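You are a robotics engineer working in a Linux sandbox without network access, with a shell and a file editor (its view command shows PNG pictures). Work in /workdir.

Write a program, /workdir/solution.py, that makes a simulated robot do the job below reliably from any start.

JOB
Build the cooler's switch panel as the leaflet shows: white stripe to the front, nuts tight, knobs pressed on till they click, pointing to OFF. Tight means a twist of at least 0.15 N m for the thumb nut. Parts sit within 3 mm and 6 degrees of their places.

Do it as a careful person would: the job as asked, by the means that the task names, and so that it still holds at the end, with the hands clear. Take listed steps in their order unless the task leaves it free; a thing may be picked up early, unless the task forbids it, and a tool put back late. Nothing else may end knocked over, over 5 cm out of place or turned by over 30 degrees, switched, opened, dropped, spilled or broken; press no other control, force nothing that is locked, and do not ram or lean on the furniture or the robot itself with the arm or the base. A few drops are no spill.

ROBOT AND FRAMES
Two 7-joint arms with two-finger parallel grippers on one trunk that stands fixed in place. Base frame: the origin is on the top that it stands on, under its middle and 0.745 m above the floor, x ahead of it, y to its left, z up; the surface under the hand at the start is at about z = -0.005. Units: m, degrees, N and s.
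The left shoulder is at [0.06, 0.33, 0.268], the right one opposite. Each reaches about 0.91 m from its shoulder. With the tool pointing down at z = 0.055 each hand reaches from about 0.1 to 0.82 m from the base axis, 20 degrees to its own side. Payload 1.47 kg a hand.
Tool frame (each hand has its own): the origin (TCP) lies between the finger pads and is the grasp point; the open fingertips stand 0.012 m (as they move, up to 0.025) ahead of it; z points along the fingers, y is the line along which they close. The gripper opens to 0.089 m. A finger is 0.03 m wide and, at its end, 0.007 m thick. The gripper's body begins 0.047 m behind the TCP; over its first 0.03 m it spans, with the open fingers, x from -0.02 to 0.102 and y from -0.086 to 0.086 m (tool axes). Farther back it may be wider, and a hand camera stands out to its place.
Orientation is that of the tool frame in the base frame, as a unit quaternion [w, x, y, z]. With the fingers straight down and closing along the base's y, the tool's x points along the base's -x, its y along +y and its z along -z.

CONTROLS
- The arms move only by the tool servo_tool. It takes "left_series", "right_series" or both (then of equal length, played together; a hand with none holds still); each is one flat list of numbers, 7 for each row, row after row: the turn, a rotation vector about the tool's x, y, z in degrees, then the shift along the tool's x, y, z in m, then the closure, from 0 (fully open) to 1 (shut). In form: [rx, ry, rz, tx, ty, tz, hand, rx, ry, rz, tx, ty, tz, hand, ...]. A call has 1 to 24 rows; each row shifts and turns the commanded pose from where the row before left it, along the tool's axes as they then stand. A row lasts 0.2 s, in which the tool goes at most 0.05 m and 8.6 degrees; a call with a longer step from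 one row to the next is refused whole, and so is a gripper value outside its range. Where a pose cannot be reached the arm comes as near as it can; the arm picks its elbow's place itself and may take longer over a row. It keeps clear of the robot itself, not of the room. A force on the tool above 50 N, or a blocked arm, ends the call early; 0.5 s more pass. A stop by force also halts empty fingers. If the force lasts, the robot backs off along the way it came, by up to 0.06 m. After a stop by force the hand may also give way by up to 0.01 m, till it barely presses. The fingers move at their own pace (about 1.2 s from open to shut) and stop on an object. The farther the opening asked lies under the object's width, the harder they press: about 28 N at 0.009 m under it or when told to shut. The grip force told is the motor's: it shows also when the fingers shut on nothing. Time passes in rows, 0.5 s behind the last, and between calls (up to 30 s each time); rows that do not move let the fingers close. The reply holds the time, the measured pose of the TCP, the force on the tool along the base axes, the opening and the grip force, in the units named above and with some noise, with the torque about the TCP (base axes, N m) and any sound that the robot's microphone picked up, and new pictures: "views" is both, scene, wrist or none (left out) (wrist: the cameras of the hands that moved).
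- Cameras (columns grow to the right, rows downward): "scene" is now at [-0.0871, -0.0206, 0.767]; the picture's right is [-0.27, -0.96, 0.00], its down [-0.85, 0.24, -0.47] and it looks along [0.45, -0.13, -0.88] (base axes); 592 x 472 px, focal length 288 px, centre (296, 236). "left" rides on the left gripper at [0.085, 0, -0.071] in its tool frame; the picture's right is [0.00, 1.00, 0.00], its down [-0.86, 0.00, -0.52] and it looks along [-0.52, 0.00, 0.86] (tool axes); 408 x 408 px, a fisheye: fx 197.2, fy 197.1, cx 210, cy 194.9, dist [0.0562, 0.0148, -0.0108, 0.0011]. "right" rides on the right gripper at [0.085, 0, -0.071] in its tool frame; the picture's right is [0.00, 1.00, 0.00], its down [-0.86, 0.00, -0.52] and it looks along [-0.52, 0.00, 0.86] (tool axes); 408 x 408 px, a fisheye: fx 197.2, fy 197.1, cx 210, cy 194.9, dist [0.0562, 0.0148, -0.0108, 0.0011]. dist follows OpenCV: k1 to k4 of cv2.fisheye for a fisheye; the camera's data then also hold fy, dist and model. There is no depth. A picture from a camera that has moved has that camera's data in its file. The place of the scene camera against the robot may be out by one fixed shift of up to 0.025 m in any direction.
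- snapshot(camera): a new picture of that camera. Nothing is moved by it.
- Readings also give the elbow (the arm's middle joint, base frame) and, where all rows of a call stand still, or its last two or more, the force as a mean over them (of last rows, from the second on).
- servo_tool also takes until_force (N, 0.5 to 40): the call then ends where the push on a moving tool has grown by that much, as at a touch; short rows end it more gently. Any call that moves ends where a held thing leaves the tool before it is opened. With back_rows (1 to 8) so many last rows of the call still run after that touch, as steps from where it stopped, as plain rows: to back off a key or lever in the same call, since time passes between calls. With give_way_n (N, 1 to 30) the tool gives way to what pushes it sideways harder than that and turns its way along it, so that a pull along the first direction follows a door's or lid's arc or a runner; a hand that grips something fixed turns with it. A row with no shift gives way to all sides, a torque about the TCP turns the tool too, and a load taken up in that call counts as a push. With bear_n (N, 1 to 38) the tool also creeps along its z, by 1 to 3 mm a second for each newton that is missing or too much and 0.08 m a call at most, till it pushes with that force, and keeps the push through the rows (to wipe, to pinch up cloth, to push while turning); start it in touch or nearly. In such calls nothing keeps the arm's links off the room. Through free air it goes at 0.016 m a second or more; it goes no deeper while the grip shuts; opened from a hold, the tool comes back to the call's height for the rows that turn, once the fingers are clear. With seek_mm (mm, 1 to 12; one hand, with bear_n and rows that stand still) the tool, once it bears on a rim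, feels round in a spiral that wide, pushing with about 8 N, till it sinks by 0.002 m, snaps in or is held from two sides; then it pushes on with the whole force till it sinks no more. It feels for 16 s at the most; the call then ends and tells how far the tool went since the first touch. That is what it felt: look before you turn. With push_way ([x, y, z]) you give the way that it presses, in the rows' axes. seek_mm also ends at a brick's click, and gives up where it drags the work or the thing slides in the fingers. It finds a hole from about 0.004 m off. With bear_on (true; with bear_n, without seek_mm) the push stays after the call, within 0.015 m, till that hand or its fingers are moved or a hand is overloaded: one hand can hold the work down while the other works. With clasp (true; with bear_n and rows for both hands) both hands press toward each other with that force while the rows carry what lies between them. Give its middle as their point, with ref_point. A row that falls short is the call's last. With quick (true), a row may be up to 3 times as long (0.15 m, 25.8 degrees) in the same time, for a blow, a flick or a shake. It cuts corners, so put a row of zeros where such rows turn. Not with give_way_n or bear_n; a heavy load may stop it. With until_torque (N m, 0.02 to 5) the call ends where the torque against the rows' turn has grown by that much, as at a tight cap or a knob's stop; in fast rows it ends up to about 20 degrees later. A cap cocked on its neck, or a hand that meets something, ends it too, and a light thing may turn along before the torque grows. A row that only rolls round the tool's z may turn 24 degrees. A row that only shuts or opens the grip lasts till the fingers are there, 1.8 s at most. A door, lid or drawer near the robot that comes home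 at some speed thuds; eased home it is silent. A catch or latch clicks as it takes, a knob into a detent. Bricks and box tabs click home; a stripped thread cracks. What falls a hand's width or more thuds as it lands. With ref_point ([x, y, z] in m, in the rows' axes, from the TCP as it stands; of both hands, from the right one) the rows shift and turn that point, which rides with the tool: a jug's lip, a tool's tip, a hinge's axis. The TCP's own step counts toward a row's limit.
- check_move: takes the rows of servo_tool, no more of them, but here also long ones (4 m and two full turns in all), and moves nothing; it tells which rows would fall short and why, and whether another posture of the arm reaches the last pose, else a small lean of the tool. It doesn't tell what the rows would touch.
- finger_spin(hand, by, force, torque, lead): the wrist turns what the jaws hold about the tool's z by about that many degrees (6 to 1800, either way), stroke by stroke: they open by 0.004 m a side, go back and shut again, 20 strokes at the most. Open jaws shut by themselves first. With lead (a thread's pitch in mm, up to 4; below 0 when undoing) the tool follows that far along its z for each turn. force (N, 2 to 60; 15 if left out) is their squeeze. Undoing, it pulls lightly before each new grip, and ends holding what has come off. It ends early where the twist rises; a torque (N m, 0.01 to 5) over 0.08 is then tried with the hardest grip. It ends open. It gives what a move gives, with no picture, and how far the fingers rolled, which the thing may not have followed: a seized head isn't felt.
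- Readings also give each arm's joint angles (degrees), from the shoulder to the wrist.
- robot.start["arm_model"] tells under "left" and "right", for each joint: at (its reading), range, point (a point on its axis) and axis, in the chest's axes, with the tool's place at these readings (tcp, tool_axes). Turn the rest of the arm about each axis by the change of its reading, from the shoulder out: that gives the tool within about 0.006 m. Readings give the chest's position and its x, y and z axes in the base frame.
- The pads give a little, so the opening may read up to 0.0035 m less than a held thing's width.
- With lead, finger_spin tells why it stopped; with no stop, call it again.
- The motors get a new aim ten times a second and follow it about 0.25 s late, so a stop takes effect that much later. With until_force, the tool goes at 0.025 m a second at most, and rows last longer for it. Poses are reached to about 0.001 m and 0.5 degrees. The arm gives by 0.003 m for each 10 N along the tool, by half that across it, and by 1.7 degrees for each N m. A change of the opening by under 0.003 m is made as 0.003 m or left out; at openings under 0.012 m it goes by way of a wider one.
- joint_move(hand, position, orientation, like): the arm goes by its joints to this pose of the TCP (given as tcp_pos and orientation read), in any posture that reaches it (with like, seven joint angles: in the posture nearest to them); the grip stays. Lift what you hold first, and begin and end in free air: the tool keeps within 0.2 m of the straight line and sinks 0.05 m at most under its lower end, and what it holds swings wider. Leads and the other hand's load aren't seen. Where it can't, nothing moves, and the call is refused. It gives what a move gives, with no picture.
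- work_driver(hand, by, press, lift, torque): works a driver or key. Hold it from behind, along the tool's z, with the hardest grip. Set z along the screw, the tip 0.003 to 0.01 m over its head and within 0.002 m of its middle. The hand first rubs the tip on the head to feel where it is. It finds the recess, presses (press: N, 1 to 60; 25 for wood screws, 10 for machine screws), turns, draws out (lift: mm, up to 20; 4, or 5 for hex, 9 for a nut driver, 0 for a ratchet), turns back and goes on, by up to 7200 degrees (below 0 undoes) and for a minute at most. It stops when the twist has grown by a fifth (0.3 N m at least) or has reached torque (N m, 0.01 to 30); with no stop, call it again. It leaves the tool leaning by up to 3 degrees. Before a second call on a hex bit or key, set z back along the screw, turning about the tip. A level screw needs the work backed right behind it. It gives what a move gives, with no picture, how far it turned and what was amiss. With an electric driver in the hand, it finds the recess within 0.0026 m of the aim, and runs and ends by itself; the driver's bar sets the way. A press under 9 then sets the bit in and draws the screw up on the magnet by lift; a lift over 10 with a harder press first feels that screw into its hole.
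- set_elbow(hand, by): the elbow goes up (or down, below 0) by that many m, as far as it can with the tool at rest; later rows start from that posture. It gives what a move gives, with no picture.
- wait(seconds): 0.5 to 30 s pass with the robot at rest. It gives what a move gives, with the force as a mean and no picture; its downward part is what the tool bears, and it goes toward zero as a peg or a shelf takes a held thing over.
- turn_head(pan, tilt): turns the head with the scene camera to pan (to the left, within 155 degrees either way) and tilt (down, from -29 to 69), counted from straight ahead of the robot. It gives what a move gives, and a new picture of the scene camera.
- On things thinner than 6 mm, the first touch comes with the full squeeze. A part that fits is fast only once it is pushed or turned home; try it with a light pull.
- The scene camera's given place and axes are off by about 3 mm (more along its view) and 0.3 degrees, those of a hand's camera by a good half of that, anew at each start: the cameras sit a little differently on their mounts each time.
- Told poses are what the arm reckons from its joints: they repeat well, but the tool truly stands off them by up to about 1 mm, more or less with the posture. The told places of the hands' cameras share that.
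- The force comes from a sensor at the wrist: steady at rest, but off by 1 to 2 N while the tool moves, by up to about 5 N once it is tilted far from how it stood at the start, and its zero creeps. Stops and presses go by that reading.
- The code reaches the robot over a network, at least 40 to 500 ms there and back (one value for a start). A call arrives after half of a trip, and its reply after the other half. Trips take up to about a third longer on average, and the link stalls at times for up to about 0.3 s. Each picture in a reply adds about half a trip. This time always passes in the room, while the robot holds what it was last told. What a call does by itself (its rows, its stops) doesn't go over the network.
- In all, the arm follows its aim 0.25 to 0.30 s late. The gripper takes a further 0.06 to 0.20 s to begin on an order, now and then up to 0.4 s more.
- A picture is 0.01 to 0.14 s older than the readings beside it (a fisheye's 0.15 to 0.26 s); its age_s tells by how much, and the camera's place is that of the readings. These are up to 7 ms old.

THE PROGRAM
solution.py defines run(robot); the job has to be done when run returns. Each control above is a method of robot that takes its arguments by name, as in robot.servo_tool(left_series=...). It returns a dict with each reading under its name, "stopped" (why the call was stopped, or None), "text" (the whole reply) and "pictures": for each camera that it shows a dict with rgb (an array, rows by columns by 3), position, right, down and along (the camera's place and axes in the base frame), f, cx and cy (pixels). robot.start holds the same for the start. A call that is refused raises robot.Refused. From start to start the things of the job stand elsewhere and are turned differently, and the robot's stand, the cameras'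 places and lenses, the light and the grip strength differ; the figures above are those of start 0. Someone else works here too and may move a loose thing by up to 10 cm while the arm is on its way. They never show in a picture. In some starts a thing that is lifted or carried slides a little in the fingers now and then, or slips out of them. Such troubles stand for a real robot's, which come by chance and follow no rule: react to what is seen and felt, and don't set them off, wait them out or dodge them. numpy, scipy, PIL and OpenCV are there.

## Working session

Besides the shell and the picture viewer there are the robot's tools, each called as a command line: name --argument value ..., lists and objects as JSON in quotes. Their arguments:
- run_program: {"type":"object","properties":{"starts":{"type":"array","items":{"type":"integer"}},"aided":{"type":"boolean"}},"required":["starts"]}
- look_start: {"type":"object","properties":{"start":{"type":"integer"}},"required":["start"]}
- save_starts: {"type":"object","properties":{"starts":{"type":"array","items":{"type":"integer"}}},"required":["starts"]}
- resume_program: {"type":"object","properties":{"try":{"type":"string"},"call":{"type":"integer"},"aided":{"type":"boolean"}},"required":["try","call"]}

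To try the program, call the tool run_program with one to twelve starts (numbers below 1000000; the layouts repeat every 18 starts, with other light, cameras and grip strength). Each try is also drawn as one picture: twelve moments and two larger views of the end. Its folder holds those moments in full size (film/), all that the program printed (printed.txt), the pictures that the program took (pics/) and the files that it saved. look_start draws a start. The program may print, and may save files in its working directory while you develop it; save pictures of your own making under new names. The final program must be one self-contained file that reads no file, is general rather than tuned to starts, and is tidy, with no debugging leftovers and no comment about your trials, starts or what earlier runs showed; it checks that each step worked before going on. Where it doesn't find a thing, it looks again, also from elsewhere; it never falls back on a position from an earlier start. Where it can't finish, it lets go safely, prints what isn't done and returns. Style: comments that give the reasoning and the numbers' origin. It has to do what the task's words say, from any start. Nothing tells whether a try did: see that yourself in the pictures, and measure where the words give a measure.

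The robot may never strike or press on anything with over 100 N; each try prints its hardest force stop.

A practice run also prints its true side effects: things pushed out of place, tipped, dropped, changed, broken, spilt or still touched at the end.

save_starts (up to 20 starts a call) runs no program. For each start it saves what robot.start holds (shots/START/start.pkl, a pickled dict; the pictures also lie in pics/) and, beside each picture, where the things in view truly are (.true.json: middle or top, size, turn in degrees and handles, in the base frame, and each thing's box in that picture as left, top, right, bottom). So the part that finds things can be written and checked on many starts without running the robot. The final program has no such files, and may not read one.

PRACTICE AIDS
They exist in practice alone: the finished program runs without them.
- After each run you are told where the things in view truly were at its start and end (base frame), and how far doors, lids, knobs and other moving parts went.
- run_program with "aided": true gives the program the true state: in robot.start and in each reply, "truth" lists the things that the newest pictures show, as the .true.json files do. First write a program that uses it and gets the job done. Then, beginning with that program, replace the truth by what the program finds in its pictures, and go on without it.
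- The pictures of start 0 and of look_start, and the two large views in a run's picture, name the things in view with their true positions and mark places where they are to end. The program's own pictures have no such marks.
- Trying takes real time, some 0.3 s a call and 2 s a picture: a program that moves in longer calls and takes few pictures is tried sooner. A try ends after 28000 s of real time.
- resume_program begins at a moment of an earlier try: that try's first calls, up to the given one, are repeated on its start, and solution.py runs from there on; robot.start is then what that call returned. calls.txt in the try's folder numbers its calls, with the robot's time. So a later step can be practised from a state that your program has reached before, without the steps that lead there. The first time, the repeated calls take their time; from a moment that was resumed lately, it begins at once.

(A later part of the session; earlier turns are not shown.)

```bash
cd /workdir; cat src/h_parts.py
```

```text
# ----------------------------------------------------------------------------
# The parts: how each is found and how it may be held
# ----------------------------------------------------------------------------

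# A part that is there scores over the first; other things hardly ever reach the second.
LIKELY, SURE = 0.2, 0.5


# tool is the tool's pose in the part's frame, and width is the part's width between the fingers.
Hold = namedtuple('Hold', 'price tool width')


class Part(Thing):
    """A loose part; its measures are in mm.

    widths maps each yaw of the hand against the part to the part's width there.
    tips are the heights of the fingertips over its foot, the best first, and offsets places along it.
    period is the turn after which it fits its seat again, and marks tell its front from its back.
    falls are the turns, about its own axis and then about a level one, after which it can lie still.
    """

    def __init__(self, name, kind, widths, tips, period, falls, marks=(), offsets=(0,)):
        # With a shape of its own a part can tell itself from its twins in the backdrop.
        super().__init__(name, Shape(*kind.solids))
        self.widths, self.tips, self.period, self.marks, self.offsets = widths, tips, period, marks, offsets
        self.falls = [turn(0, tilt) @ turn(2, yaw) for yaw, tilt in falls]
        self.kind, self.round = kind, kind.round[0]
        self.seat, self.dropped = None, False
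        self.lost_at = []  # Where it has gone missing since a hand last took it.
        self.jams = 0  # How often it has stuck on its way in.
        self.trust = 0.0  # What speaks for its sitting right besides its looks, as a score.
        self.perched = False  # Whether it has fallen on something, so that its pose is known only roughly.

    def lose(self):
        self.lost_at.append(self.pose)
        self.pose = None

    def drop(self):
        self.dropped = True
        self.lose()

    def foot(self, at):
        return apply(at, self.shape.rims()[0])[:, 2].min()

    def can_lie(self, at, things, height):
        """Whether at a pose the part rests on something, and reaches no farther into it than a rough fit explains."""
        rim, middle = apply(at, self.shape.rims()[0]), apply(at, self.shape.middle)
        gaps = np.min([rim[:, 2] - height, *(thing.gap(rim, 0) for thing in things)], 0)
        twin = any(thing.name == self.name and norm(middle - thing.middle) < 12 * MM for thing in things)
        return not twin and abs(gaps.min()) < 6 * MM and np.mean(gaps < -0.5 * MM) < 0.4

    def lies_flat(self, at, height):
        """Whether at a pose the part rests on a bench of that height alone."""
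        stable = min(norm(rotation[2] - at[2, :3]) for rotation in [np.eye(3)] + self.falls) < 0.02
        return stable and abs(self.foot(at) - height) < 2 * MM

    def lying(self, spot, rotation):
        """The pose in which the part, turned so, rests with its middle over a spot."""
        under = [*(rotation @ self.shape.middle)[:2], (self.shape.rims()[0] @ rotation[2]).min()]
        return pose(spot - under, rotation)

    def holds(self, pitches, edgewise=False):
        """The ways to hold the part as it lies; with edgewise, also those at an edge of the 30 mm wide fingers."""
        at = pose() if self.kind is PLATE else self.pose  # The plate is held in the same way however it leans.
        tips = self.tips + (self.tips[-1] + 4,) * self.dropped if upright(at) else (2.5, 5, 8, 12, 18)
        heights = apply(at, self.shape.rims()[0])[:, 2] / MM
        waist = (self.tips[0] * MM + self.shape.high[2]) / 2
        for pitch, (yaw, width), tip, offset in itertools.product(pitches, self.widths.items(), tips, self.offsets):
            x, y, z = at[:3, :3] @ turn(2, yaw)[:, 1]
            # A part that lies askew is wider between the fingers, till they square it up.
            skew = abs(z) if abs(z) > 0.1 else 0
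            if skew > 0.7 * self.perched:
                continue
            axes, width = downward(np.degrees(np.arctan2(-x, y)), pitch), width + 20 * skew
            # A leaning finger dips one corner.  As a rule that corner is drawn in towards the
            # part's middle, so that the finger's end crosses the middle at most 3 mm higher.
            end = axes[:, 0] * np.copysign(1, axes[2, 0])
            usual = 3 / max(end[2], 0.2)
            for corner in [usual] + [c for c in (5.5, 24.5) if edgewise and abs(c - usual) > 5]:
                height = heights.min() + max(tip + min(corner, usual) * end[2], 2.5 + corner * end[2])
                middle = [*apply(at, [offset * MM, 0, waist])[:2], height * MM]
                place = middle + (15 - corner) * MM * end - fingertip(width * MM) * axes[:, 2]
                tool = inverse(at) @ pose(place, axes)
                clear = (self.shape.distance(apply(tool, HAND[:, 1:4] * MM)) > HAND[:, 4] * MM).all()
                if clear and height < heights.max() - 5.5:
                    price = 3 * abs(pitch) + 30 * tips.index(tip) + 2 * abs(offset) + 50 * (corner != usual)
                    yield Hold(price + 400 * skew, tool, width * MM)

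    def scored(self, views, rough, spread=ON_BENCH):
        """A score from 0 to 1 and the pose whose outline fits the edges next to a rough pose."""
        if self.round and lean_of(rough) < 1:
            spread = spread[:5] + (0,)
        at, quality = refine(views, self.shape, rough, spread, (3, 2, 2))
        if self.kind is CAPACITOR:
            # It has no colour of its own, so its edges count twice.  About 0.8 of its pixels look grey.
            return quality ** 2 * greyness(views, self.shape, at) / 0.8, at
        return quality * resemblance(views, self.shape, at), at

    def turned(self, at, rotation):
        """A pose turned about the part's middle."""
        pivot = pose(apply(at, self.shape.middle))
        return pivot @ pose(rotation=rotation) @ inverse(pivot) @ at

    def fit(self, views, rough, spread):
        """Like scored, from a pose that may be 18 mm off and turned any way round."""
        half = self.period // 2 if upright(rough) else 180
        yaws = [0] if self.round and upright(rough) else range(-7, 8) if self.kind is PLATE else range(-half, half, 15)
        poses = [self.turned(rough, turn(2, yaw)) for yaw in yaws]
        gains, poses = (aim_by_edges if self.kind is CAPACITOR else aim)(views, self.shape, poses, 0.018)
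        crests = [i for i in np.argsort(-gains) if gains[i] >= max(gains[i - 1], np.roll(gains, -1)[i])]
        best = max((self.scored(views, at, spread) for at in [rough] + [poses[i] for i in crests[:4]]), key=first)
        if LIKELY / 3 < best[0] < SURE:
            # Faint colours aim poorly, so the edges get a chance from some places nearby.
            nearby = [self.scored(views, shifted(best[1], 4 * MM * way), spread) for way in HEXAGON]
            best = max(best, *nearby, key=first)
        return best

    def askew(self, views, best):
        """Tilts a fit in steps of 20 degrees for as long as its score grows."""
        while True:
            tilts = Rotation.from_rotvec(20 * HEXAGON, degrees=True).as_matrix()
            better = max((self.scored(views, self.turned(best[1], tilt), FREE) for tilt in tilts), key=first)
            if better[0] < best[0] + 0.03:
                return best
            best = better

    def recognise(self, views, rough, perched=False):
        """Like fit, but a part that has been dropped may lie on any side, and its marks tell which way round it is."""
        spot = np.append(apply(rough, self.shape.middle)[:2], self.foot(rough))
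        others = [self.lying(spot, rotation) for rotation in [np.eye(3)] + self.falls
                  if self.dropped and norm(rotation[2] - rough[2, :3]) > 0.1]
        fits = [self.fit(views, start, LEVEL if perched else ON_BENCH) for start in [rough] + others]
        if perched:
            fits = [self.askew(views, fit) if fit[0] > LIKELY / 2 else fit for fit in fits]
        score, at = max(fits, key=first)
        if self.kind is CAPACITOR:
            # Its outline is nearly the same upright and on its side, so its print has a say.
            score, at = max(fits, key=lambda fit: fit[0] + self.evidence(views, self.oriented(views, fit[1])) / 2)
        return score, self.oriented(views, at, rough)

    def evidence(self, views, at):
        """How well the views bear out the part's marks at a pose; 0 if they don't show their places."""
        return sum(mark(views, self.shape, at) for mark in self.marks)

    def oriented(self, views, at, expected=None):
        """Of the poses with the same outline, the one whose marks are seen; failing that, the one most as expected."""
        turns = [np.eye(3)]
        if self.kind is KNOB:
            step = 8 if abs(at[2, 2]) > 0.5 else 30  # On its side it rests on one of its flats.
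            turns = [turn(2, yaw) @ turn(0, over) for over in (0, 180) for yaw in range(0, 360, step)]
        elif self.kind is CAPACITOR:
            turns += [turn(1, 180)] * self.dropped
        elif self.marks and upright(at):
            turns.append(turn(2, 180))
        pivot = self.shape.middle * UP
        poses = [at @ pose(pivot - rotation @ pivot, rotation) for rotation in turns]
        at = max(poses, key=lambda p: (self.evidence(views, p), -apart(p, at if expected is None else expected)[1]))
        for _ in range(2 * (self.kind is KNOB and upright(at))):
            at = at @ pose(yaw=pointer_error(views, self.shape, at))
        return at


def all_parts():
    """The twelve loose parts that the leaflet lists."""
    def all_round(width, start=0):
        return dict.fromkeys(range(start, 360, 30), width)

    sides, over = [(0, 90), (90, 90), (270, 90)], [(0, 180)]
    terminals = partial(coloured_mark, 'brass', 'bench')
    pointer, bore = partial(coloured_mark, 'red', 'white'), partial(coloured_mark, 'hole', 'white')
    # The fingertips stay over the 8 mm high frames and rings, and over the feet of lamp and fuse holder.
    # A switch on its back is propped up by its terminals; lamp, fuse holder and nut can lie on their feet's rims.
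    parts = [Part(colour + ' switch', switch_shape(colour), {0: 26, 90: 30, 180: 26, 270: 30}, (10,), 360,
                  sides + [(180, 117)], [terminals]) for colour in ('yellow', 'black', 'blue')]
    parts += [Part('fuse holder', FUSE, all_round(13), (15.5,), 30, [(0, 98)]),
              Part('pilot lamp', LAMP, all_round(12), (15,), 30, [(0, 97)]),
              Part('capacitor', CAPACITOR, {0: 36, 90: 18, 180: 36, 270: 18}, (12,), 180, sides + over, [lettering]),
              Part('face plate', PLATE, {0: 58, 180: 58}, (9, 14), 360, [], [long_words], (0, 30, -30, 60, -60))]
    parts += [Part('thumb nut', NUT, all_round(22), (4,), 30, [(0, 47), (0, 90)] + over) for _ in range(2)]
    # A knob has twelve flats.  Taken by its corners it would turn in the fingers.
    return parts + [Part('pointer knob', KNOB, all_round(38, 15), (3.5, 8), 360, [(15, 90)], [pointer, bore])
                    for _ in range(3)]


def peaks(layer, where):
    """The cells of a layer's local maxima, the highest first."""
    cells = np.argwhere((layer == cv2.dilate(layer, np.ones((5, 5)))) & (layer > 0.15) & where)
    return sorted(map(tuple, cells), key=lambda cell: -layer[cell])


def grey_spots(chart, bare):
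    """The capacitor is as grey as the bare bench: it shows only by its print and by its shaded sides."""
    light = chart.tints[..., 0]
    where = (norm(chart.tints[..., 1:]) < 0.1) * cv2.erode(np.uint8(bare), np.ones((3, 3)))
    marked = (3 * np.minimum(np.abs(light - blurred(light, 3)), 0.1) + np.clip(-light, 0, 0.3)) * where
    return 10 * (blurred(marked, 4) - blurred(marked, 10)) * np.minimum(chart.weight / 400 ** 2, 1)


def nearest(views, place):
    """The five nearest views of a place."""
    shown = [view for view in views if view.shows(place[None] + 0.016 * UP)[0]]
    return sorted(shown, key=lambda view: norm(view.eye - place))[:5] or views[-1:]


def find_parts(room, views, wanted, centre, span):
    """Gives a pose to each wanted part that the views show within span of centre."""
    chart = Chart(views, room.height + 0.016, centre, (span, span))
    ground = chart.points(np.stack(np.indices(chart.weight.shape), -1)) - 0.016 * UP
    free = (chart.weight > 1) & on_bench(room, ground)
    for thing in room.body + room.things():
        free &= thing.gap(ground + 3 * MM * UP, 0.006, 0) > 0
    dark = np.any([footplate.gap(ground, 0.01, 0) < 0 for footplate in room.footplates], 0)
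    corners = [pose([*(footplate.middle[:2] + (x, y)), room.height]) for footplate in room.footplates
               for x in (-0.07, 0.07) for y in (-0.06, 0, 0.06)]

    def stand_outs(part, poses, count):
        """The few poses, each within 40 mm of a given one, that best explain what differs from the backdrop."""
        aims = [aim(nearest(views, at[:3, 3]), part.shape, [at], 0.04)
                for at in poses if np.abs(at[:2, 3] - centre[:2]).max() < span]
        return [at for (gain,), (at,) in sorted(aims, key=first, reverse=True)[:count] if gain > 0]

    def hints(part):
        """Rough poses that are worth a fit."""
        if part.kind is PLATE:
            yield shifted(chart.find(PLATE, range(0, 180, 4), free, rim=10)[1], -0.016 * UP)
        else:
            if part.kind is CAPACITOR:
                layer = grey_spots(Chart(views, room.height + 0.006, centre, (span, span)), free & ~dark)
            else:
                layer = chart.likeness(part.shape)
            # The footplates' dark corners look like dark parts, and must not crowd out the other hints.
            yield from (pose(ground[cell]) for cell in peaks(layer, free & ~dark)[:6] + peaks(layer, free & dark)[:3])
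            yield from stand_outs(part, corners, 2)
        if part.dropped:
            # It may lie on the chassis, on its frames, on the switches or on the plate.
            places = [[x, 0, z] for x in np.linspace(-0.13, 0.13, 5) for z in (0.011, 0.018, 0.027, 0.037, 0.05)]
            yaw = yaw_of(part.lost_at[0])
            yield from stand_outs(part, [pose(place, yaw=yaw) for place in apply(room.chassis.pose, places)], 3)

    for part in sorted(wanted, key=lambda p: (p.kind is CAPACITOR, -p.shape.size)):
        best = LIKELY
        for rough in hints(part):
            score, at = part.recognise(nearest(views, rough[:3, 3]), rough, not part.lies_flat(rough, room.height))
            # A place where the part has been missed before may hold a mere look-alike.
            score -= 0.1 * sum(apart(at, lost)[0] < 0.025 for lost in part.lost_at)
            if score > 0.1: note('cand', part.name, score, part.can_lie(at, room.body + room.things(part), room.height), at, true_of(part, at))  #D
            if score > best and part.can_lie(at, room.body + room.things(part), room.height):
                best, part.pose, part.perched = score, at, not part.lies_flat(at, room.height)
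            if best > SURE:
                break
        if part.pose is not None:
            free &= part.gap(ground, 0.008, 0) > 0
            note('found', part.name, best, part.pose, true_of(part, part.pose))  #D
```

```bash
cd /workdir; cat src/f_arm.py
```

```text
# ----------------------------------------------------------------------------
# The room and the arms.  The robot's own controls don't see the room, so every
# posture and every way is checked here first.
# ----------------------------------------------------------------------------

class Room:
    """What is known of the surroundings."""

    def __init__(self, robot):
        self.height = -0.005  # The bench top as told, until the cameras have measured it.
        feet = [pose(at * [1, 1, 0]) for at in SHOULDER.values()]
        self.body = [Thing('pillar', PILLAR, at) for at in feet]
        self.body += [Thing('mast', MAST, pose()), Thing('pole', POLE, POLE_POSE)]
        self.footplates = [Thing('footplate', FOOTPLATE, at) for at in feet]  # Parts may stand over their edges.
        self.wall, self.leaflet = Thing('wall', WALL), Thing('leaflet', LEAFLET)
        self.chassis, self.parts = Thing('chassis', CHASSIS_IN_JIG), all_parts()
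        self.doing, self.mishaps = None, []  # The grasp of this step, and of each that went wrong.
        self.heard = ''  # The sounds since the last part was brought to its seat.
        self.arms = [Arm(robot, self, side) for side in SHOULDER]

    def things(self, but=None):
        """All that lies or stands on the bench."""
        return [t for t in (self.leaflet, self.chassis, *self.parts) if t.pose is not None and t is not but]

    def gaps(self, centres, radii, but=None):
        """The room that a set of balls has to spare, with one column for each obstacle."""
        # Big balls are links, whose place the servo may shift; the fingertips go where they are told.
        margin = np.where(radii > 0.03, 0.02, np.where(radii > 0.01, 0.005, 0.001))
        columns = [centres[..., 2] - self.height - radii - margin]
        columns += [t.gap(centres, radii + margin) for t in self.things(but)]
        # The robot's own guard halts a hand 10 to 25 mm from a pillar and up to 8 mm from the pole.
        columns += [t.gap(centres, radii + {PILLAR: 0.013, POLE: 0.01, MAST: 0.007}[t.shape]) for t in self.body]
        if self.wall.pose is not None:
            columns.append(self.wall.gap(centres, radii + 0.03))
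        return np.stack(columns, -1).min(-2)

    def view(self, picture, arm=None, joints=None):
        """The view of a picture just taken or, with joints, of one that arm could take from there."""
        screens = self.body + [t for t in self.things() if t is self.leaflet]
        neighbours = [self.chassis, *self.parts, *self.footplates, *self.body[:3]]
        centres, radii, told = [], [], camera_of(picture)
        for a in self.arms:
            at = joints if a is arm and joints is not None else a.joints
            balls = BALLS[BALLS[:, 0] < 5] if a is arm else BALLS
            centres.append(ball_centres(a.side, at, balls))
            radii.append(balls[:, 4] * MM)
            screens.append(Thing('fingers', finger_shape(a.gap), a.tool if at is a.joints else tool_at(a.side, at)))
            if a.load:
                screens.append(Thing(a.load.name, a.load.shape, a.load.pose))
                neighbours.remove(a.load)
        if joints is not None:
            told = tool_at(arm.side, joints) @ arm.mount
        return View(picture, told, arm, screens, neighbours, np.concatenate(centres), np.concatenate(radii))


def rows_between(start, target, step):
    """Servo rows, without the closure, along the straight line between two poses."""
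    twist = Rotation.from_matrix(start[:3, :3].T @ target[:3, :3]).as_rotvec()
    way = start[:3, :3].T @ (target[:3, 3] - start[:3, 3])
    count = int(np.ceil(max(norm(way) / step, np.degrees(norm(twist)) / 8, 0.5)))
    return [[*np.degrees(twist / count), *Rotation.from_rotvec(-twist * i / count).apply(way / count)]
            for i in range(count)]


STILL = [0.0] * 6
OPEN = 0.089
# How far a degree of each joint moves the hand, against a degree of the first.
WEIGHTS = np.array([1, 1, 0.8, 0.8, 0.6, 0.6, 0.35])
# Joints two to six of a waiting arm: the hand 0.58 m high, out of the other's way; the
# whole arm under the shelf; the hand 0.19 m from its pillar, which lets it pass the mast.
DRAWN_UP, DUCKED, FOLDED = (-22, 0, 75, 0, 127), (-25, 0, 130, 0, 75), (-58, 0, 144, 0, 94)


class Arm:
    """One arm with its latest readings and, as its load, the part that it holds."""

    def __init__(self, robot, room, side):
        self.robot, self.room, self.side = robot, room, side
        self.read(robot.start)
        self.closure = 0.0
        self.picture = robot.start['pictures'][side]
        self.mount = inverse(self.tool) @ camera_of(self.picture)
        self.lens_error = np.eye(4)
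        self.load, self.in_hand, self.grasp = None, None, None
        self.column = Thing('waiting arm', Shape(cyl('white', 84, 200, 850)), pose(SHOULDER[side] * [1, 1, 0]))
        self.random, self.trail = np.random.default_rng(0), []

    @property
    def other(self):
        return next(a for a in self.room.arms if a is not self)

    def read(self, reply):
        w, x, y, z = reply[self.side + '_orientation']
        self.tool = pose(reply[self.side + '_tcp_pos'], Rotation.from_quat([x, y, z, w]).as_matrix())
        self.joints = np.array(reply[self.side + '_joint angles'])
        self.force = np.array(reply[self.side + '_wrist_force'])
        self.twist = reply[self.side + '_torque'][2]
        self.gap = reply[self.side + '_finger_gap']

    def call(self, control, **arguments):
        """Calls one of the robot's controls, takes in the readings and notices a lost load."""
        try:
            reply = getattr(self.robot, control)(**arguments)
        except self.robot.Refused as refusal:
            raise NoWay(f'the {self.side} arm refuses a move: {refusal}') from refusal
        self.room.heard += reply.get('heard') or ''
        for arm in self.room.arms:
            arm.read(reply)
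        for arm in self.room.arms:
            part = arm.load
            if part:
                part.pose = arm.tool @ arm.in_hand
                if 'left the tool' in reply['text'] or arm.gap < arm.grasp.hold.width / (1 + part.perched) - 4 * MM:
                    arm.load = None
                    part.drop()
                    raise Slip(f'the {part.name} slipped out of the fingers')
        return reply

    def series(self, rows):
        return {self.side + '_series': [float(v) for row in rows for v in (*row, self.closure)]}

    def servo(self, rows, **options):
        """Plays rows.  A stop is trouble unless the call asked for it."""
        for i in range(0, len(rows), 24):
            reply = self.call('servo_tool', **self.series(rows[i:i + 24]), **options)
            if reply['stopped']:
                if 'asked' not in reply['stopped'] and 'seek_mm' not in options:
                    raise Trouble(reply['stopped'])
                break
        return reply

    def can_slide(self, target):
        rows = rows_between(self.tool, target, 0.03)
        text = self.robot.check_move(**self.series(rows))['text']  #D
        if 'fall short' in text: note('SHORT', self.joints.round(), text[-260:].replace('\n', ' '))  #D
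        return 'fall short' not in text  #D
        return 'fall short' not in self.robot.check_move(**self.series(rows))['text']

    def slide(self, target, step=0.02, **options):
        """A straight move.  It is checked first: after falling short, the arm would be off in all later rows."""
        if not self.can_slide(target):
            raise NoWay(f'the {self.side} hand does not reach far enough')
        return self.servo(rows_between(self.tool, target, step), **options)

    def settle(self, target, tolerance=0.25 * MM):
        """Brings the tool over target more finely than one move does.

        The joints stick through steps under a millimetre, so each correction goes by
        way of a point 5 mm higher and a little aside, which sets them all sliding alike.
        """
        outward = unit((target[:3, 3] - SHOULDER[self.side]) * [1, 1, 0])
        detour = nudged(target, [*(5 * UP + 2 * np.cross(UP, outward)) * MM, 0, 0, 0.02])
        start = self.tool
        for _ in range(5):
            rows = rows_between(start, detour, 0.02) + rows_between(detour, target, 0.003)
            if self.servo(rows, until_force=8)['stopped']:
                raise Trouble(f'the {self.side} hand meets something on its way down')
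            if norm((self.tool - target)[:2, 3]) < tolerance:
                break
            # Part of what is left is chance, and would come back reversed if all of it were corrected.
            start = shifted(self.tool, 0.4 * (target - self.tool)[:3, 3])

    def shift(self, by, step=0.02, **options):
        return self.servo(rows_between(self.tool, shifted(self.tool, by), step), **options)

    def roll(self, degrees, step=24, **options):
        count = int(abs(degrees) / step) + 1
        return self.servo([[0, 0, degrees / count, 0, 0, 0]] * count, **options)

    def grip(self, gap):
        self.closure = float(np.clip(1 - gap / OPEN, 0, 1))
        self.servo([STILL])

    def look(self, target=None):
        """A picture from the hand, here or at target.  It lags by a quarter second, hence the rows of rest."""
        rows = [STILL] if target is None else rows_between(self.tool, target, 0.02) + [STILL] * 2
        return self.room.view(self.servo(rows, views='wrist')['pictures'][self.side], self)

    def study(self, point):
        """Views of a point from here and from as nearly straight over it as there is room.

        From straight over, errors of height and shaded sides don't shift what is seen.
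        """
        here, views = self.tool, [self.look()]
        for share in (1, 0.5, 0.25):
            by = share * (point - views[0].eye) * [1, 1, 0]
            over, in_view = shifted(here, by), views[0].frames(point - by + 0.02 * HEXAGON).all()
            if in_view and self.slid_posture(self.joints, over, self.gap) is not None and self.can_slide(over):
                views.append(self.look(over))
                self.shift((here - self.tool)[:3, 3])
                break
        return views

    def spare(self, joints, gap, work=None):
        """The room to spare in each of some postures, with one column for each obstacle.

        The part that is worked on counts neither as an obstacle nor as a load.
        """
        balls = [BALLS[9:], finger_balls(gap)]
        if self.load and not work:
            points = self.load.shape.rims()[0]
            balls.append([(7, *p, 2) for p in apply(self.in_hand, points[::len(points) // 60 + 1]) / MM])
        balls = np.concatenate(balls)
        centres, radii = ball_centres(self.side, joints, balls), balls[:, 4] * MM
        gaps = self.room.gaps(centres, radii, work or self.load)
        # The robot's own guard sets in where the balls are 16 to 22 mm apart.
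        own = self_gap(ball_centres(self.side, joints)) - 0.02
        return np.c_[gaps, self.other.column.gap(centres, radii).min(-1), own]

    def between(self, joints, others):
        """The least room between this arm in each of some postures and the other in any of its."""
        balls = BALLS[5:]  # The pillars stand still, and count as part of the room.
        theirs = ball_centres(self.other.side, np.atleast_2d(others), balls)
        radii = (balls[:, 4:] + np.tile(balls[:, 4], len(theirs))) * MM
        return np.array([(cdist(centres, theirs.reshape(-1, 3)) - radii).min()
                         for centres in ball_centres(self.side, np.atleast_2d(joints), balls)])

    def plain_postures(self, count, heights, pitches=(0,)):
        """Random postures with the whole arm in one upright plane."""
        found = []
        while len(found) < count:
            place = SHOULDER[self.side] * [1, 1, 0] + [self.random.uniform(0.2, 0.55), 0, self.random.uniform(*heights)]
            joints = postures(self.side, pose(place, downward(180, self.random.choice(pitches))), np.zeros(1))
            for q in np.repeat(joints[np.abs(joints[:, 4]) < 1][:1], 4, 0):
                q[[0, 6]] = self.random.uniform(-160, 160, 2)
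                found.append(q)
        return np.array(found)

    def swings(self, bend, roll, step):
        """One bend of the arm, swung all round by its first joint."""
        return np.array([[q, *bend, roll] for q in self.joints[0] + np.arange(-300, 301, step) if abs(q) < 165])

    def nearest_posture(self, tool, like):
        joints = postures(self.side, tool, np.clip(like[6] * SENSE[self.side][6] + np.arange(-30, 30.1), -168, 168))
        return joints[np.abs(joints - like).sum(1).argmin()] if len(joints) else None

    def slid_posture(self, start, tool, gap, work=None):
        """The posture in which a short straight move from start ends, or None if it is not clear and smooth."""
        joints = self.nearest_posture(tool, start)
        if joints is None or np.abs(joints - start).max() > 45:
            return None
        return joints if self.spare(np.linspace(start, joints, 4)[1:], gap, work).min() >= 0 else None

    def route(self, goal, barred):
        """Postures that lead to goal by straight, clear joint moves (a lazily checked road map)."""
        def spare(joints):
            apart_by = self.between(joints, self.other.joints) - 0.05
            # Loose parts are 40 mm tall at most, and may have been moved since they were seen.
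            aloft = link_frames(self.side, joints)[0][:, 7, 2] - self.room.height - 0.09
            return np.c_[self.spare(joints, self.gap), apart_by, aloft]

        def clear(a, b):
            way = np.linspace(a, b, int(np.abs((b - a) * WEIGHTS).max() / 3) + 3)
            gaps, (tips, axes) = spare(way), (links[:, 7] for links in link_frames(self.side, way))
            # joint_move takes a way of its own if the straight one swings 0.2 m wide or sinks 0.05 m.
            direct = cdist(tips, np.linspace(tips[0], tips[-1], 20)).min(1).max() < 0.16
            direct &= tips[:, 2].min() > min(tips[0, 2], tips[-1, 2]) - 0.035
            # It refuses to tip a load by 35 degrees on the way.
            leans = np.degrees(np.arccos(np.clip(-axes[:, 2, 2], -1, 1)))
            direct &= not self.load or leans.max() < max(leans[0], leans[-1]) + 20
            return direct and (gaps >= np.minimum(np.minimum(gaps[0], gaps[-1]) - 0.003, 0.015)).all()

        if self.between(goal, self.other.joints)[0] < 0.015:
            raise NoWay('the arms are in each other\'s way')
        ends = np.array([self.joints, goal])
        raised = [self.nearest_posture(shifted(tool_at(self.side, q), lift * UP + aside), q)
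                  for q in ends for lift in (0.03, 0.1, 0.22) for aside in (0, *0.11 * HEXAGON)]
        plain = self.plain_postures(200, (0.12, 0.5))
        plain[::2, 6] = ends[self.random.integers(2, size=len(plain[::2])), 6]
        waiting = [self.swings(bend, roll, 30) for bend, roll in ((DRAWN_UP, goal[6]), (FOLDED, -100), (FOLDED, 100))]
        stops = np.vstack([*(q for q in raised if q is not None), plain, np.linspace(*ends, 5)[1:-1],
                           *self.trail[-10:], *waiting])
        nodes = np.concatenate([ends, stops[spare(stops).min(1) > 0.01]])
        # Low ways are preferred, since a part may slip out of the fingers.
        heights = link_frames(self.side, nodes)[0][:, 7, 2]
        cost = cdist(nodes * WEIGHTS, nodes * WEIGHTS) + 20 + 100 * (heights + heights[:, None])
        for a, b in barred:
            cost[np.ix_(norm(nodes - a) < 10, norm(nodes - b) < 10)] = 0
        passed = np.zeros(cost.shape, bool)
        for attempt in range(400):
            # As long moves keep failing, chains of short ones are favoured, which thread narrow passages.
            before, path = dijkstra(cost ** min(1 + attempt // 40, 4), indices=0, return_predecessors=True)[1], [1]
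            if before[1] < 0:
                break
            while path[0]:
                path.insert(0, before[path[0]])
            for a, b in zip(path, path[1:]):
                passed[a, b] = passed[a, b] or clear(nodes[a], nodes[b])
                if not passed[a, b]:
                    cost[a, b] = cost[b, a] = 0
                    break
            else:
                short = [0]
                while short[-1] != 1:
                    a = short[-1]
                    onward = (b for b in path[::-1] if passed[a, b] or cost[a, b] and clear(nodes[a], nodes[b]))
                    short.append(next(onward))
                return nodes[short[1:]]
        raise NoWay(f'the {self.side} arm has no clear way')

    def follow(self, goal, tolerance=0.5):
        """Moves through free air into the posture goal, while the other arm stays put."""
        barred = []
        for _ in range(4):
            if np.abs(goal - self.joints).max() < tolerance:
                return
            for joints in self.route(goal, barred):
                tool = tool_at(self.side, joints)
                x, y, z, w = Rotation.from_matrix(tool[:3, :3]).as_quat().tolist()
                try:
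                    reply = self.call('joint_move', hand=self.side, position=tool[:3, 3].tolist(),
                                      orientation=[w, x, y, z], like=joints.tolist())
                except NoWay:
                    note('refused', self.side, self.joints, joints)  #D
                    barred.append((self.joints, joints))
                    break
                self.trail.append(joints)  # The way in through a narrow passage is also the way out.
                note('move', self.side, tool[:3, 3], joints.round(), 'off', np.abs(joints - self.joints).max())  #D
                if reply['stopped']:
                    raise Trouble(reply['stopped'])
            else:
                return
        raise NoWay(f'the {self.side} arm refuses the move')

    def travel(self, goal):
        """Moves into the posture goal.  Only one arm is out at a time: the other draws up first."""
        self.other.withdraw(np.linspace(self.joints, goal, 6))
        self.follow(goal)

    def withdraw(self, others):
        """Goes to wait, swung as little as will keep clear of some postures of the other arm."""
        joints = np.concatenate([self.swings(bend, self.joints[6], 15) for bend in (DRAWN_UP, DUCKED, FOLDED)])
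        joints = joints[self.spare(joints, self.gap).min(1) > 0.005]
        behind_mast = joints[:, 0] > 105
        price = np.abs(joints[:, 0] - self.joints[0]) + joints[:, 3] + 150 * behind_mast
        price -= 4000 * np.minimum(self.between(joints, others[[0, -1]]), 0.08)
        price -= 2000 * self.between(joints, others).clip(0, 0.08)
        for choice in joints[np.argsort(price)[:8]]:
            with suppress(NoWay):
                return self.follow(choice, 6)
```

```bash
cd /workdir; cat dev/st.py; cat dev/t91.py; cat dev/ed.py; cat dev/mk.sh; cat dev/dropplate.py; ls runs | tail -30; sed -n 1,70p src/c_models.py
```

```text
from sb import *
def state(run,call,tag='search'):
    L,K=both(run);k=[k for k in K if k['tag']==tag and k['call']==call][0]
    pickle.dump((k,[],None,L[0][2]),open('/tmp/one.pkl','wb'))
    return (L,)+load_search('/tmp/one.pkl')
from st import *
L,room,V,p,k,t=state('031_start150',431)
find_parts(room,V,[p],k['at'][:3,3],0.18)
lf=room.leaflet.pose@inverse(LEAFLET_LEAN)
print(apply(inverse(lf)@p.pose,np.array([[x,-0.029,0] for x in (-0.148,0,0.148)]))*1000)
for h in p.holds([0],True):
    tool=p.pose@h.tool;balls=np.concatenate([HAND,finger_balls(h.width+LET_GO)]);c=apply(tool,balls[:,1:4]*MM);r=balls[:,4]*MM
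    g=room.leaflet.gap(c,r);print((h.tool[:3,3]*1000).round(),round(yaw_of(h.tool)),round(room.gaps(c,r,p).min()*1000,1),room.gaps(c,r,p).argmin(),balls[g.argmin()].round(),round(g.min()*1000,1))
def sub(f,a,b):
    f='/workdir/src/'+f.replace('.py','')+'.py' if '/' not in f else f
    s=open(f).read();assert s.count(a)==1,(f,a,s.count(a));open(f,'w').write(s.replace(a,b))
def cut(f,a,b,new):
    """replace from a up to (not including) b"""
    f='/workdir/src/'+f.replace('.py','')+'.py' if '/' not in f else f
    s=open(f).read();i=s.index(a);j=s.index(b,i) if b else len(s);open(f,'w').write(s[:i]+new+s[j:])
#!/bin/bash
# usage: mk.sh [extra dev files]
cd /workdir; cat src/*.py "$@" dev/devwrap.py > solution.py; python -c "import ast;ast.parse(open('solution.py').read())" && wc -l solution.py


# ---- development only: drop the capacitor and the plate near the chassis
_lower=lower;_DR={}
def lower(arm,goal,entry,enough,feel=False):
    room=arm.room
    if not _DR: _DR['rng']=np.random.default_rng(int(abs(room.chassis.pose[0,3])*1e7));_DR['todo']=[room.parts[5],room.parts[6],room.parts[6]]
    if feel and arm.load in _DR['todo']:
        rng=_DR['rng'];part=arm.load;_DR['todo'].remove(part)
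        t=nudged(arm.tool,np.r_[room.chassis.pose[:3,:3]@(rng.normal(size=3)*[0.025,0.02,0]*rng.choice([0.3,1,1])),0,0,rng.normal()*rng.choice([0.05,0.4])])
        if arm.slid_posture(arm.joints,t,arm.gap) is not None and arm.can_slide(t): arm.slide(t)
        note('LETGO',part.name,arm.tool);arm.load=None
        arm.grip(arm.gap+0.006);arm.servo([STILL]*3);arm.grip(0);part.drop();raise Slip(f'(test) {part.name}')
    return _lower(arm,goal,entry,enough,feel)
_ls=leaflet_steps
def leaflet_steps(): return _ls()[:7]
028_start137
028_start138
028_start139
028_start140
028_start141
028_start142
030_start1000
030_start1001
030_start1002
030_start1003
030_start1004
030_start1005
030_start1006
030_start1007
030_start1008
030_start1009
030_start1010
030_start1011
031_start1007
031_start143
031_start144
031_start145
031_start146
031_start147
031_start148
031_start149
031_start150
031_start151
031_start153
031_start154
# ----------------------------------------------------------------------------
# The panel's parts, measured in millimetres from close pictures.  Each has its
# origin under its middle; on the chassis x runs to the right and y to the back.
# ----------------------------------------------------------------------------

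def switch_shape(colour):
    return Shape(box(colour, -14.7, 14.7, -12.7, 12.7, 0, 21), cyl(colour, 4.7, 21, 27.4), cyl('white', 3, 27.4, 40),
                 *[box('brass', x - 2.1, x + 2.1, 12.7, 21, 4.6, 5.1) for x in (-7.5, 0, 7.5)])


def switch_frame(colour, x):
    return [box(colour, x - 18.5, x + 18.5, -16.5, -13.6, 11, 17.4),
            *[box(colour, x + s * 15.7, x + s * 18.5, -13.6, 13.6, 11, 17.4) for s in (1, -1)],
            *[box(colour, x + s * 11.1, x + s * 18.5, 13.6, 16.5, 11, 17.4) for s in (1, -1)]]


SEATS = (box('cream', -147.8, 147.8, -28.8, 28.8, 6, 11),
         *switch_frame('blue', -72), *switch_frame('black', 0), *switch_frame('yellow', 72),
         cyl('red', 11.4, 11, 17.3, x=-36, bore=8.5), cyl('green', 12.4, 11, 17.3, x=36, bore=9.5),
         box('cream', -122, -98, -21, 21, 11, 19), box('cream', 102, 118, -18, 18, 11, 23),
         *[s for x in (-137, 137) for s in (cyl('cream', 6, 11, 34, x=x), cyl('steel', 2.8, 34, 55, x=x))])
CHASSIS_IN_JIG = Shape(box('wood', -162.5, 162.5, -43.5, 43.5, 0, 6), *SEATS)
# The chassis has 2 mm of play in its jig, so the jig's own outline is left out of fine measures.
CHASSIS = Shape(box('any', -163, 163, -44, 44, 0, 5.9), box('wood', -160, 160, -41, 41, 0, 6), *SEATS)
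PLATE = Shape(box('navy', -148, 148, -29, 29, 0, 26), box('white', -144, 144, -29.2, -29, 8.5, 16.7),
              *[cyl('hole', r, 25.9, 26.1, x=x) for x, r in
                ((-137, 3.4), (-72, 5.7), (-36, 6.75), (0, 5.7), (36, 7.2), (72, 5.7), (137, 3.4))])
LAMP = Shape(cyl('red', 7.7, 0, 12), cyl('red', 5.75, 12, 29.8))
FUSE = Shape(cyl('green', 8.8, 0, 12.8), cyl('green', 6.45, 12.8, 30.5))
# On its long sides the capacitor has two lines of print, which blur to pale bands.
CAPACITOR = Shape(box('grey', -8.6, 8.6, -17.6, 17.6, 0, 21),
                  box('cream', -8.7, 8.7, -11, 11, 11, 18), box('cream', -8.7, 8.7, -13, 13, 3.4, 7.4))
NUT = Shape(cyl('brass', 7, 0, 5), cyl('brass', 10.8, 5, 14.2), cyl('hole', 3, 14.1, 14.3))
KNOB = Shape(cyl('white', 19, 0, 17.3), cyl('hole', 3, -0.1, 0.1), box('red', -1.2, 1.2, 4.3, 16.7, 17.7, 17.9))

# What stands out of the face plate for a nut and for a knob, with the plate around it.
PLATE_TOP = (box('any', -26, 26, -26, 26, -3, -2), cyl('navy', 20, -3, -1.5))
STUD = Shape(cyl('steel', 2.8, 0, 18), *PLATE_TOP)
SHAFT = Shape(cyl('white', 3, 0, 13), *PLATE_TOP)

# The leaflet is a tent card.  Its origin is the middle of its face's foot, from
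# where the face leans back; all that lies behind the face counts as solid.
LEAFLET_FACE = Shape(box('white', -210, 210, 0, 0.1, 0, 308))
LEAFLET = Shape(box('white', -213, 213, -3, 20, -5, 312), box('white', -213, 213, 0, 170, 0, 200))
LEAFLET_LEAN = pose(rotation=turn(0, -30))
# The jig is screwed to the bench, so the bench and the wall behind it are given in the jig's frame.
# From about 0.35 m to the right the wall carries a shelf on tapering brackets.
BENCH = Shape(box('bench', -700, 700, -340, 460, -1000, 1000))
WALL = Shape(box('wood', -3000, 3000, 460, 1500, -100, 2000),
             *[box('wood', 230, 3000, y, 460, z, 2000) for y, z in ((420, 570), (370, 660), (310, 710), (205, 745))])

# The wide open fingers' pads and tips in the tool frame, as their camera sees them.
PADS = Shape(*[solid for s in (1, -1) for solid in (
    box('hole', -13.8, 13.8, s * 44.2, s * 46.2, -30, 11.1), box('hole', -14.6, 14.6, s * 46.2, s * 52.2, -30, 11.9),
    box('any', 0, 20, s * 45, s * 56, -30, 0), box('any', -20, 20, s * 41, s * 56, -40, -28))])


def fingertip(gap):
    """How far the tips stand ahead of the TCP: the fingers swing on 55 mm links."""
    return np.sqrt(0.055 ** 2 - (gap / 2 - 0.009) ** 2) - 0.0298


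def finger_shape(gap):
    g, tip = gap / 2 / MM, fingertip(gap) / MM
    return Shape(*[solid for s in (1, -1) for solid in (
        box('hole', -15, 15, s * g, s * (g + 7), tip - 38, tip),
        box('hole', -15, 15, s * (g + 2), s * (g + 12), tip - 45, tip - 18),
        box('hole', -18, 18, s * g, s * (g + 40), tip - 75, tip - 38))])
```

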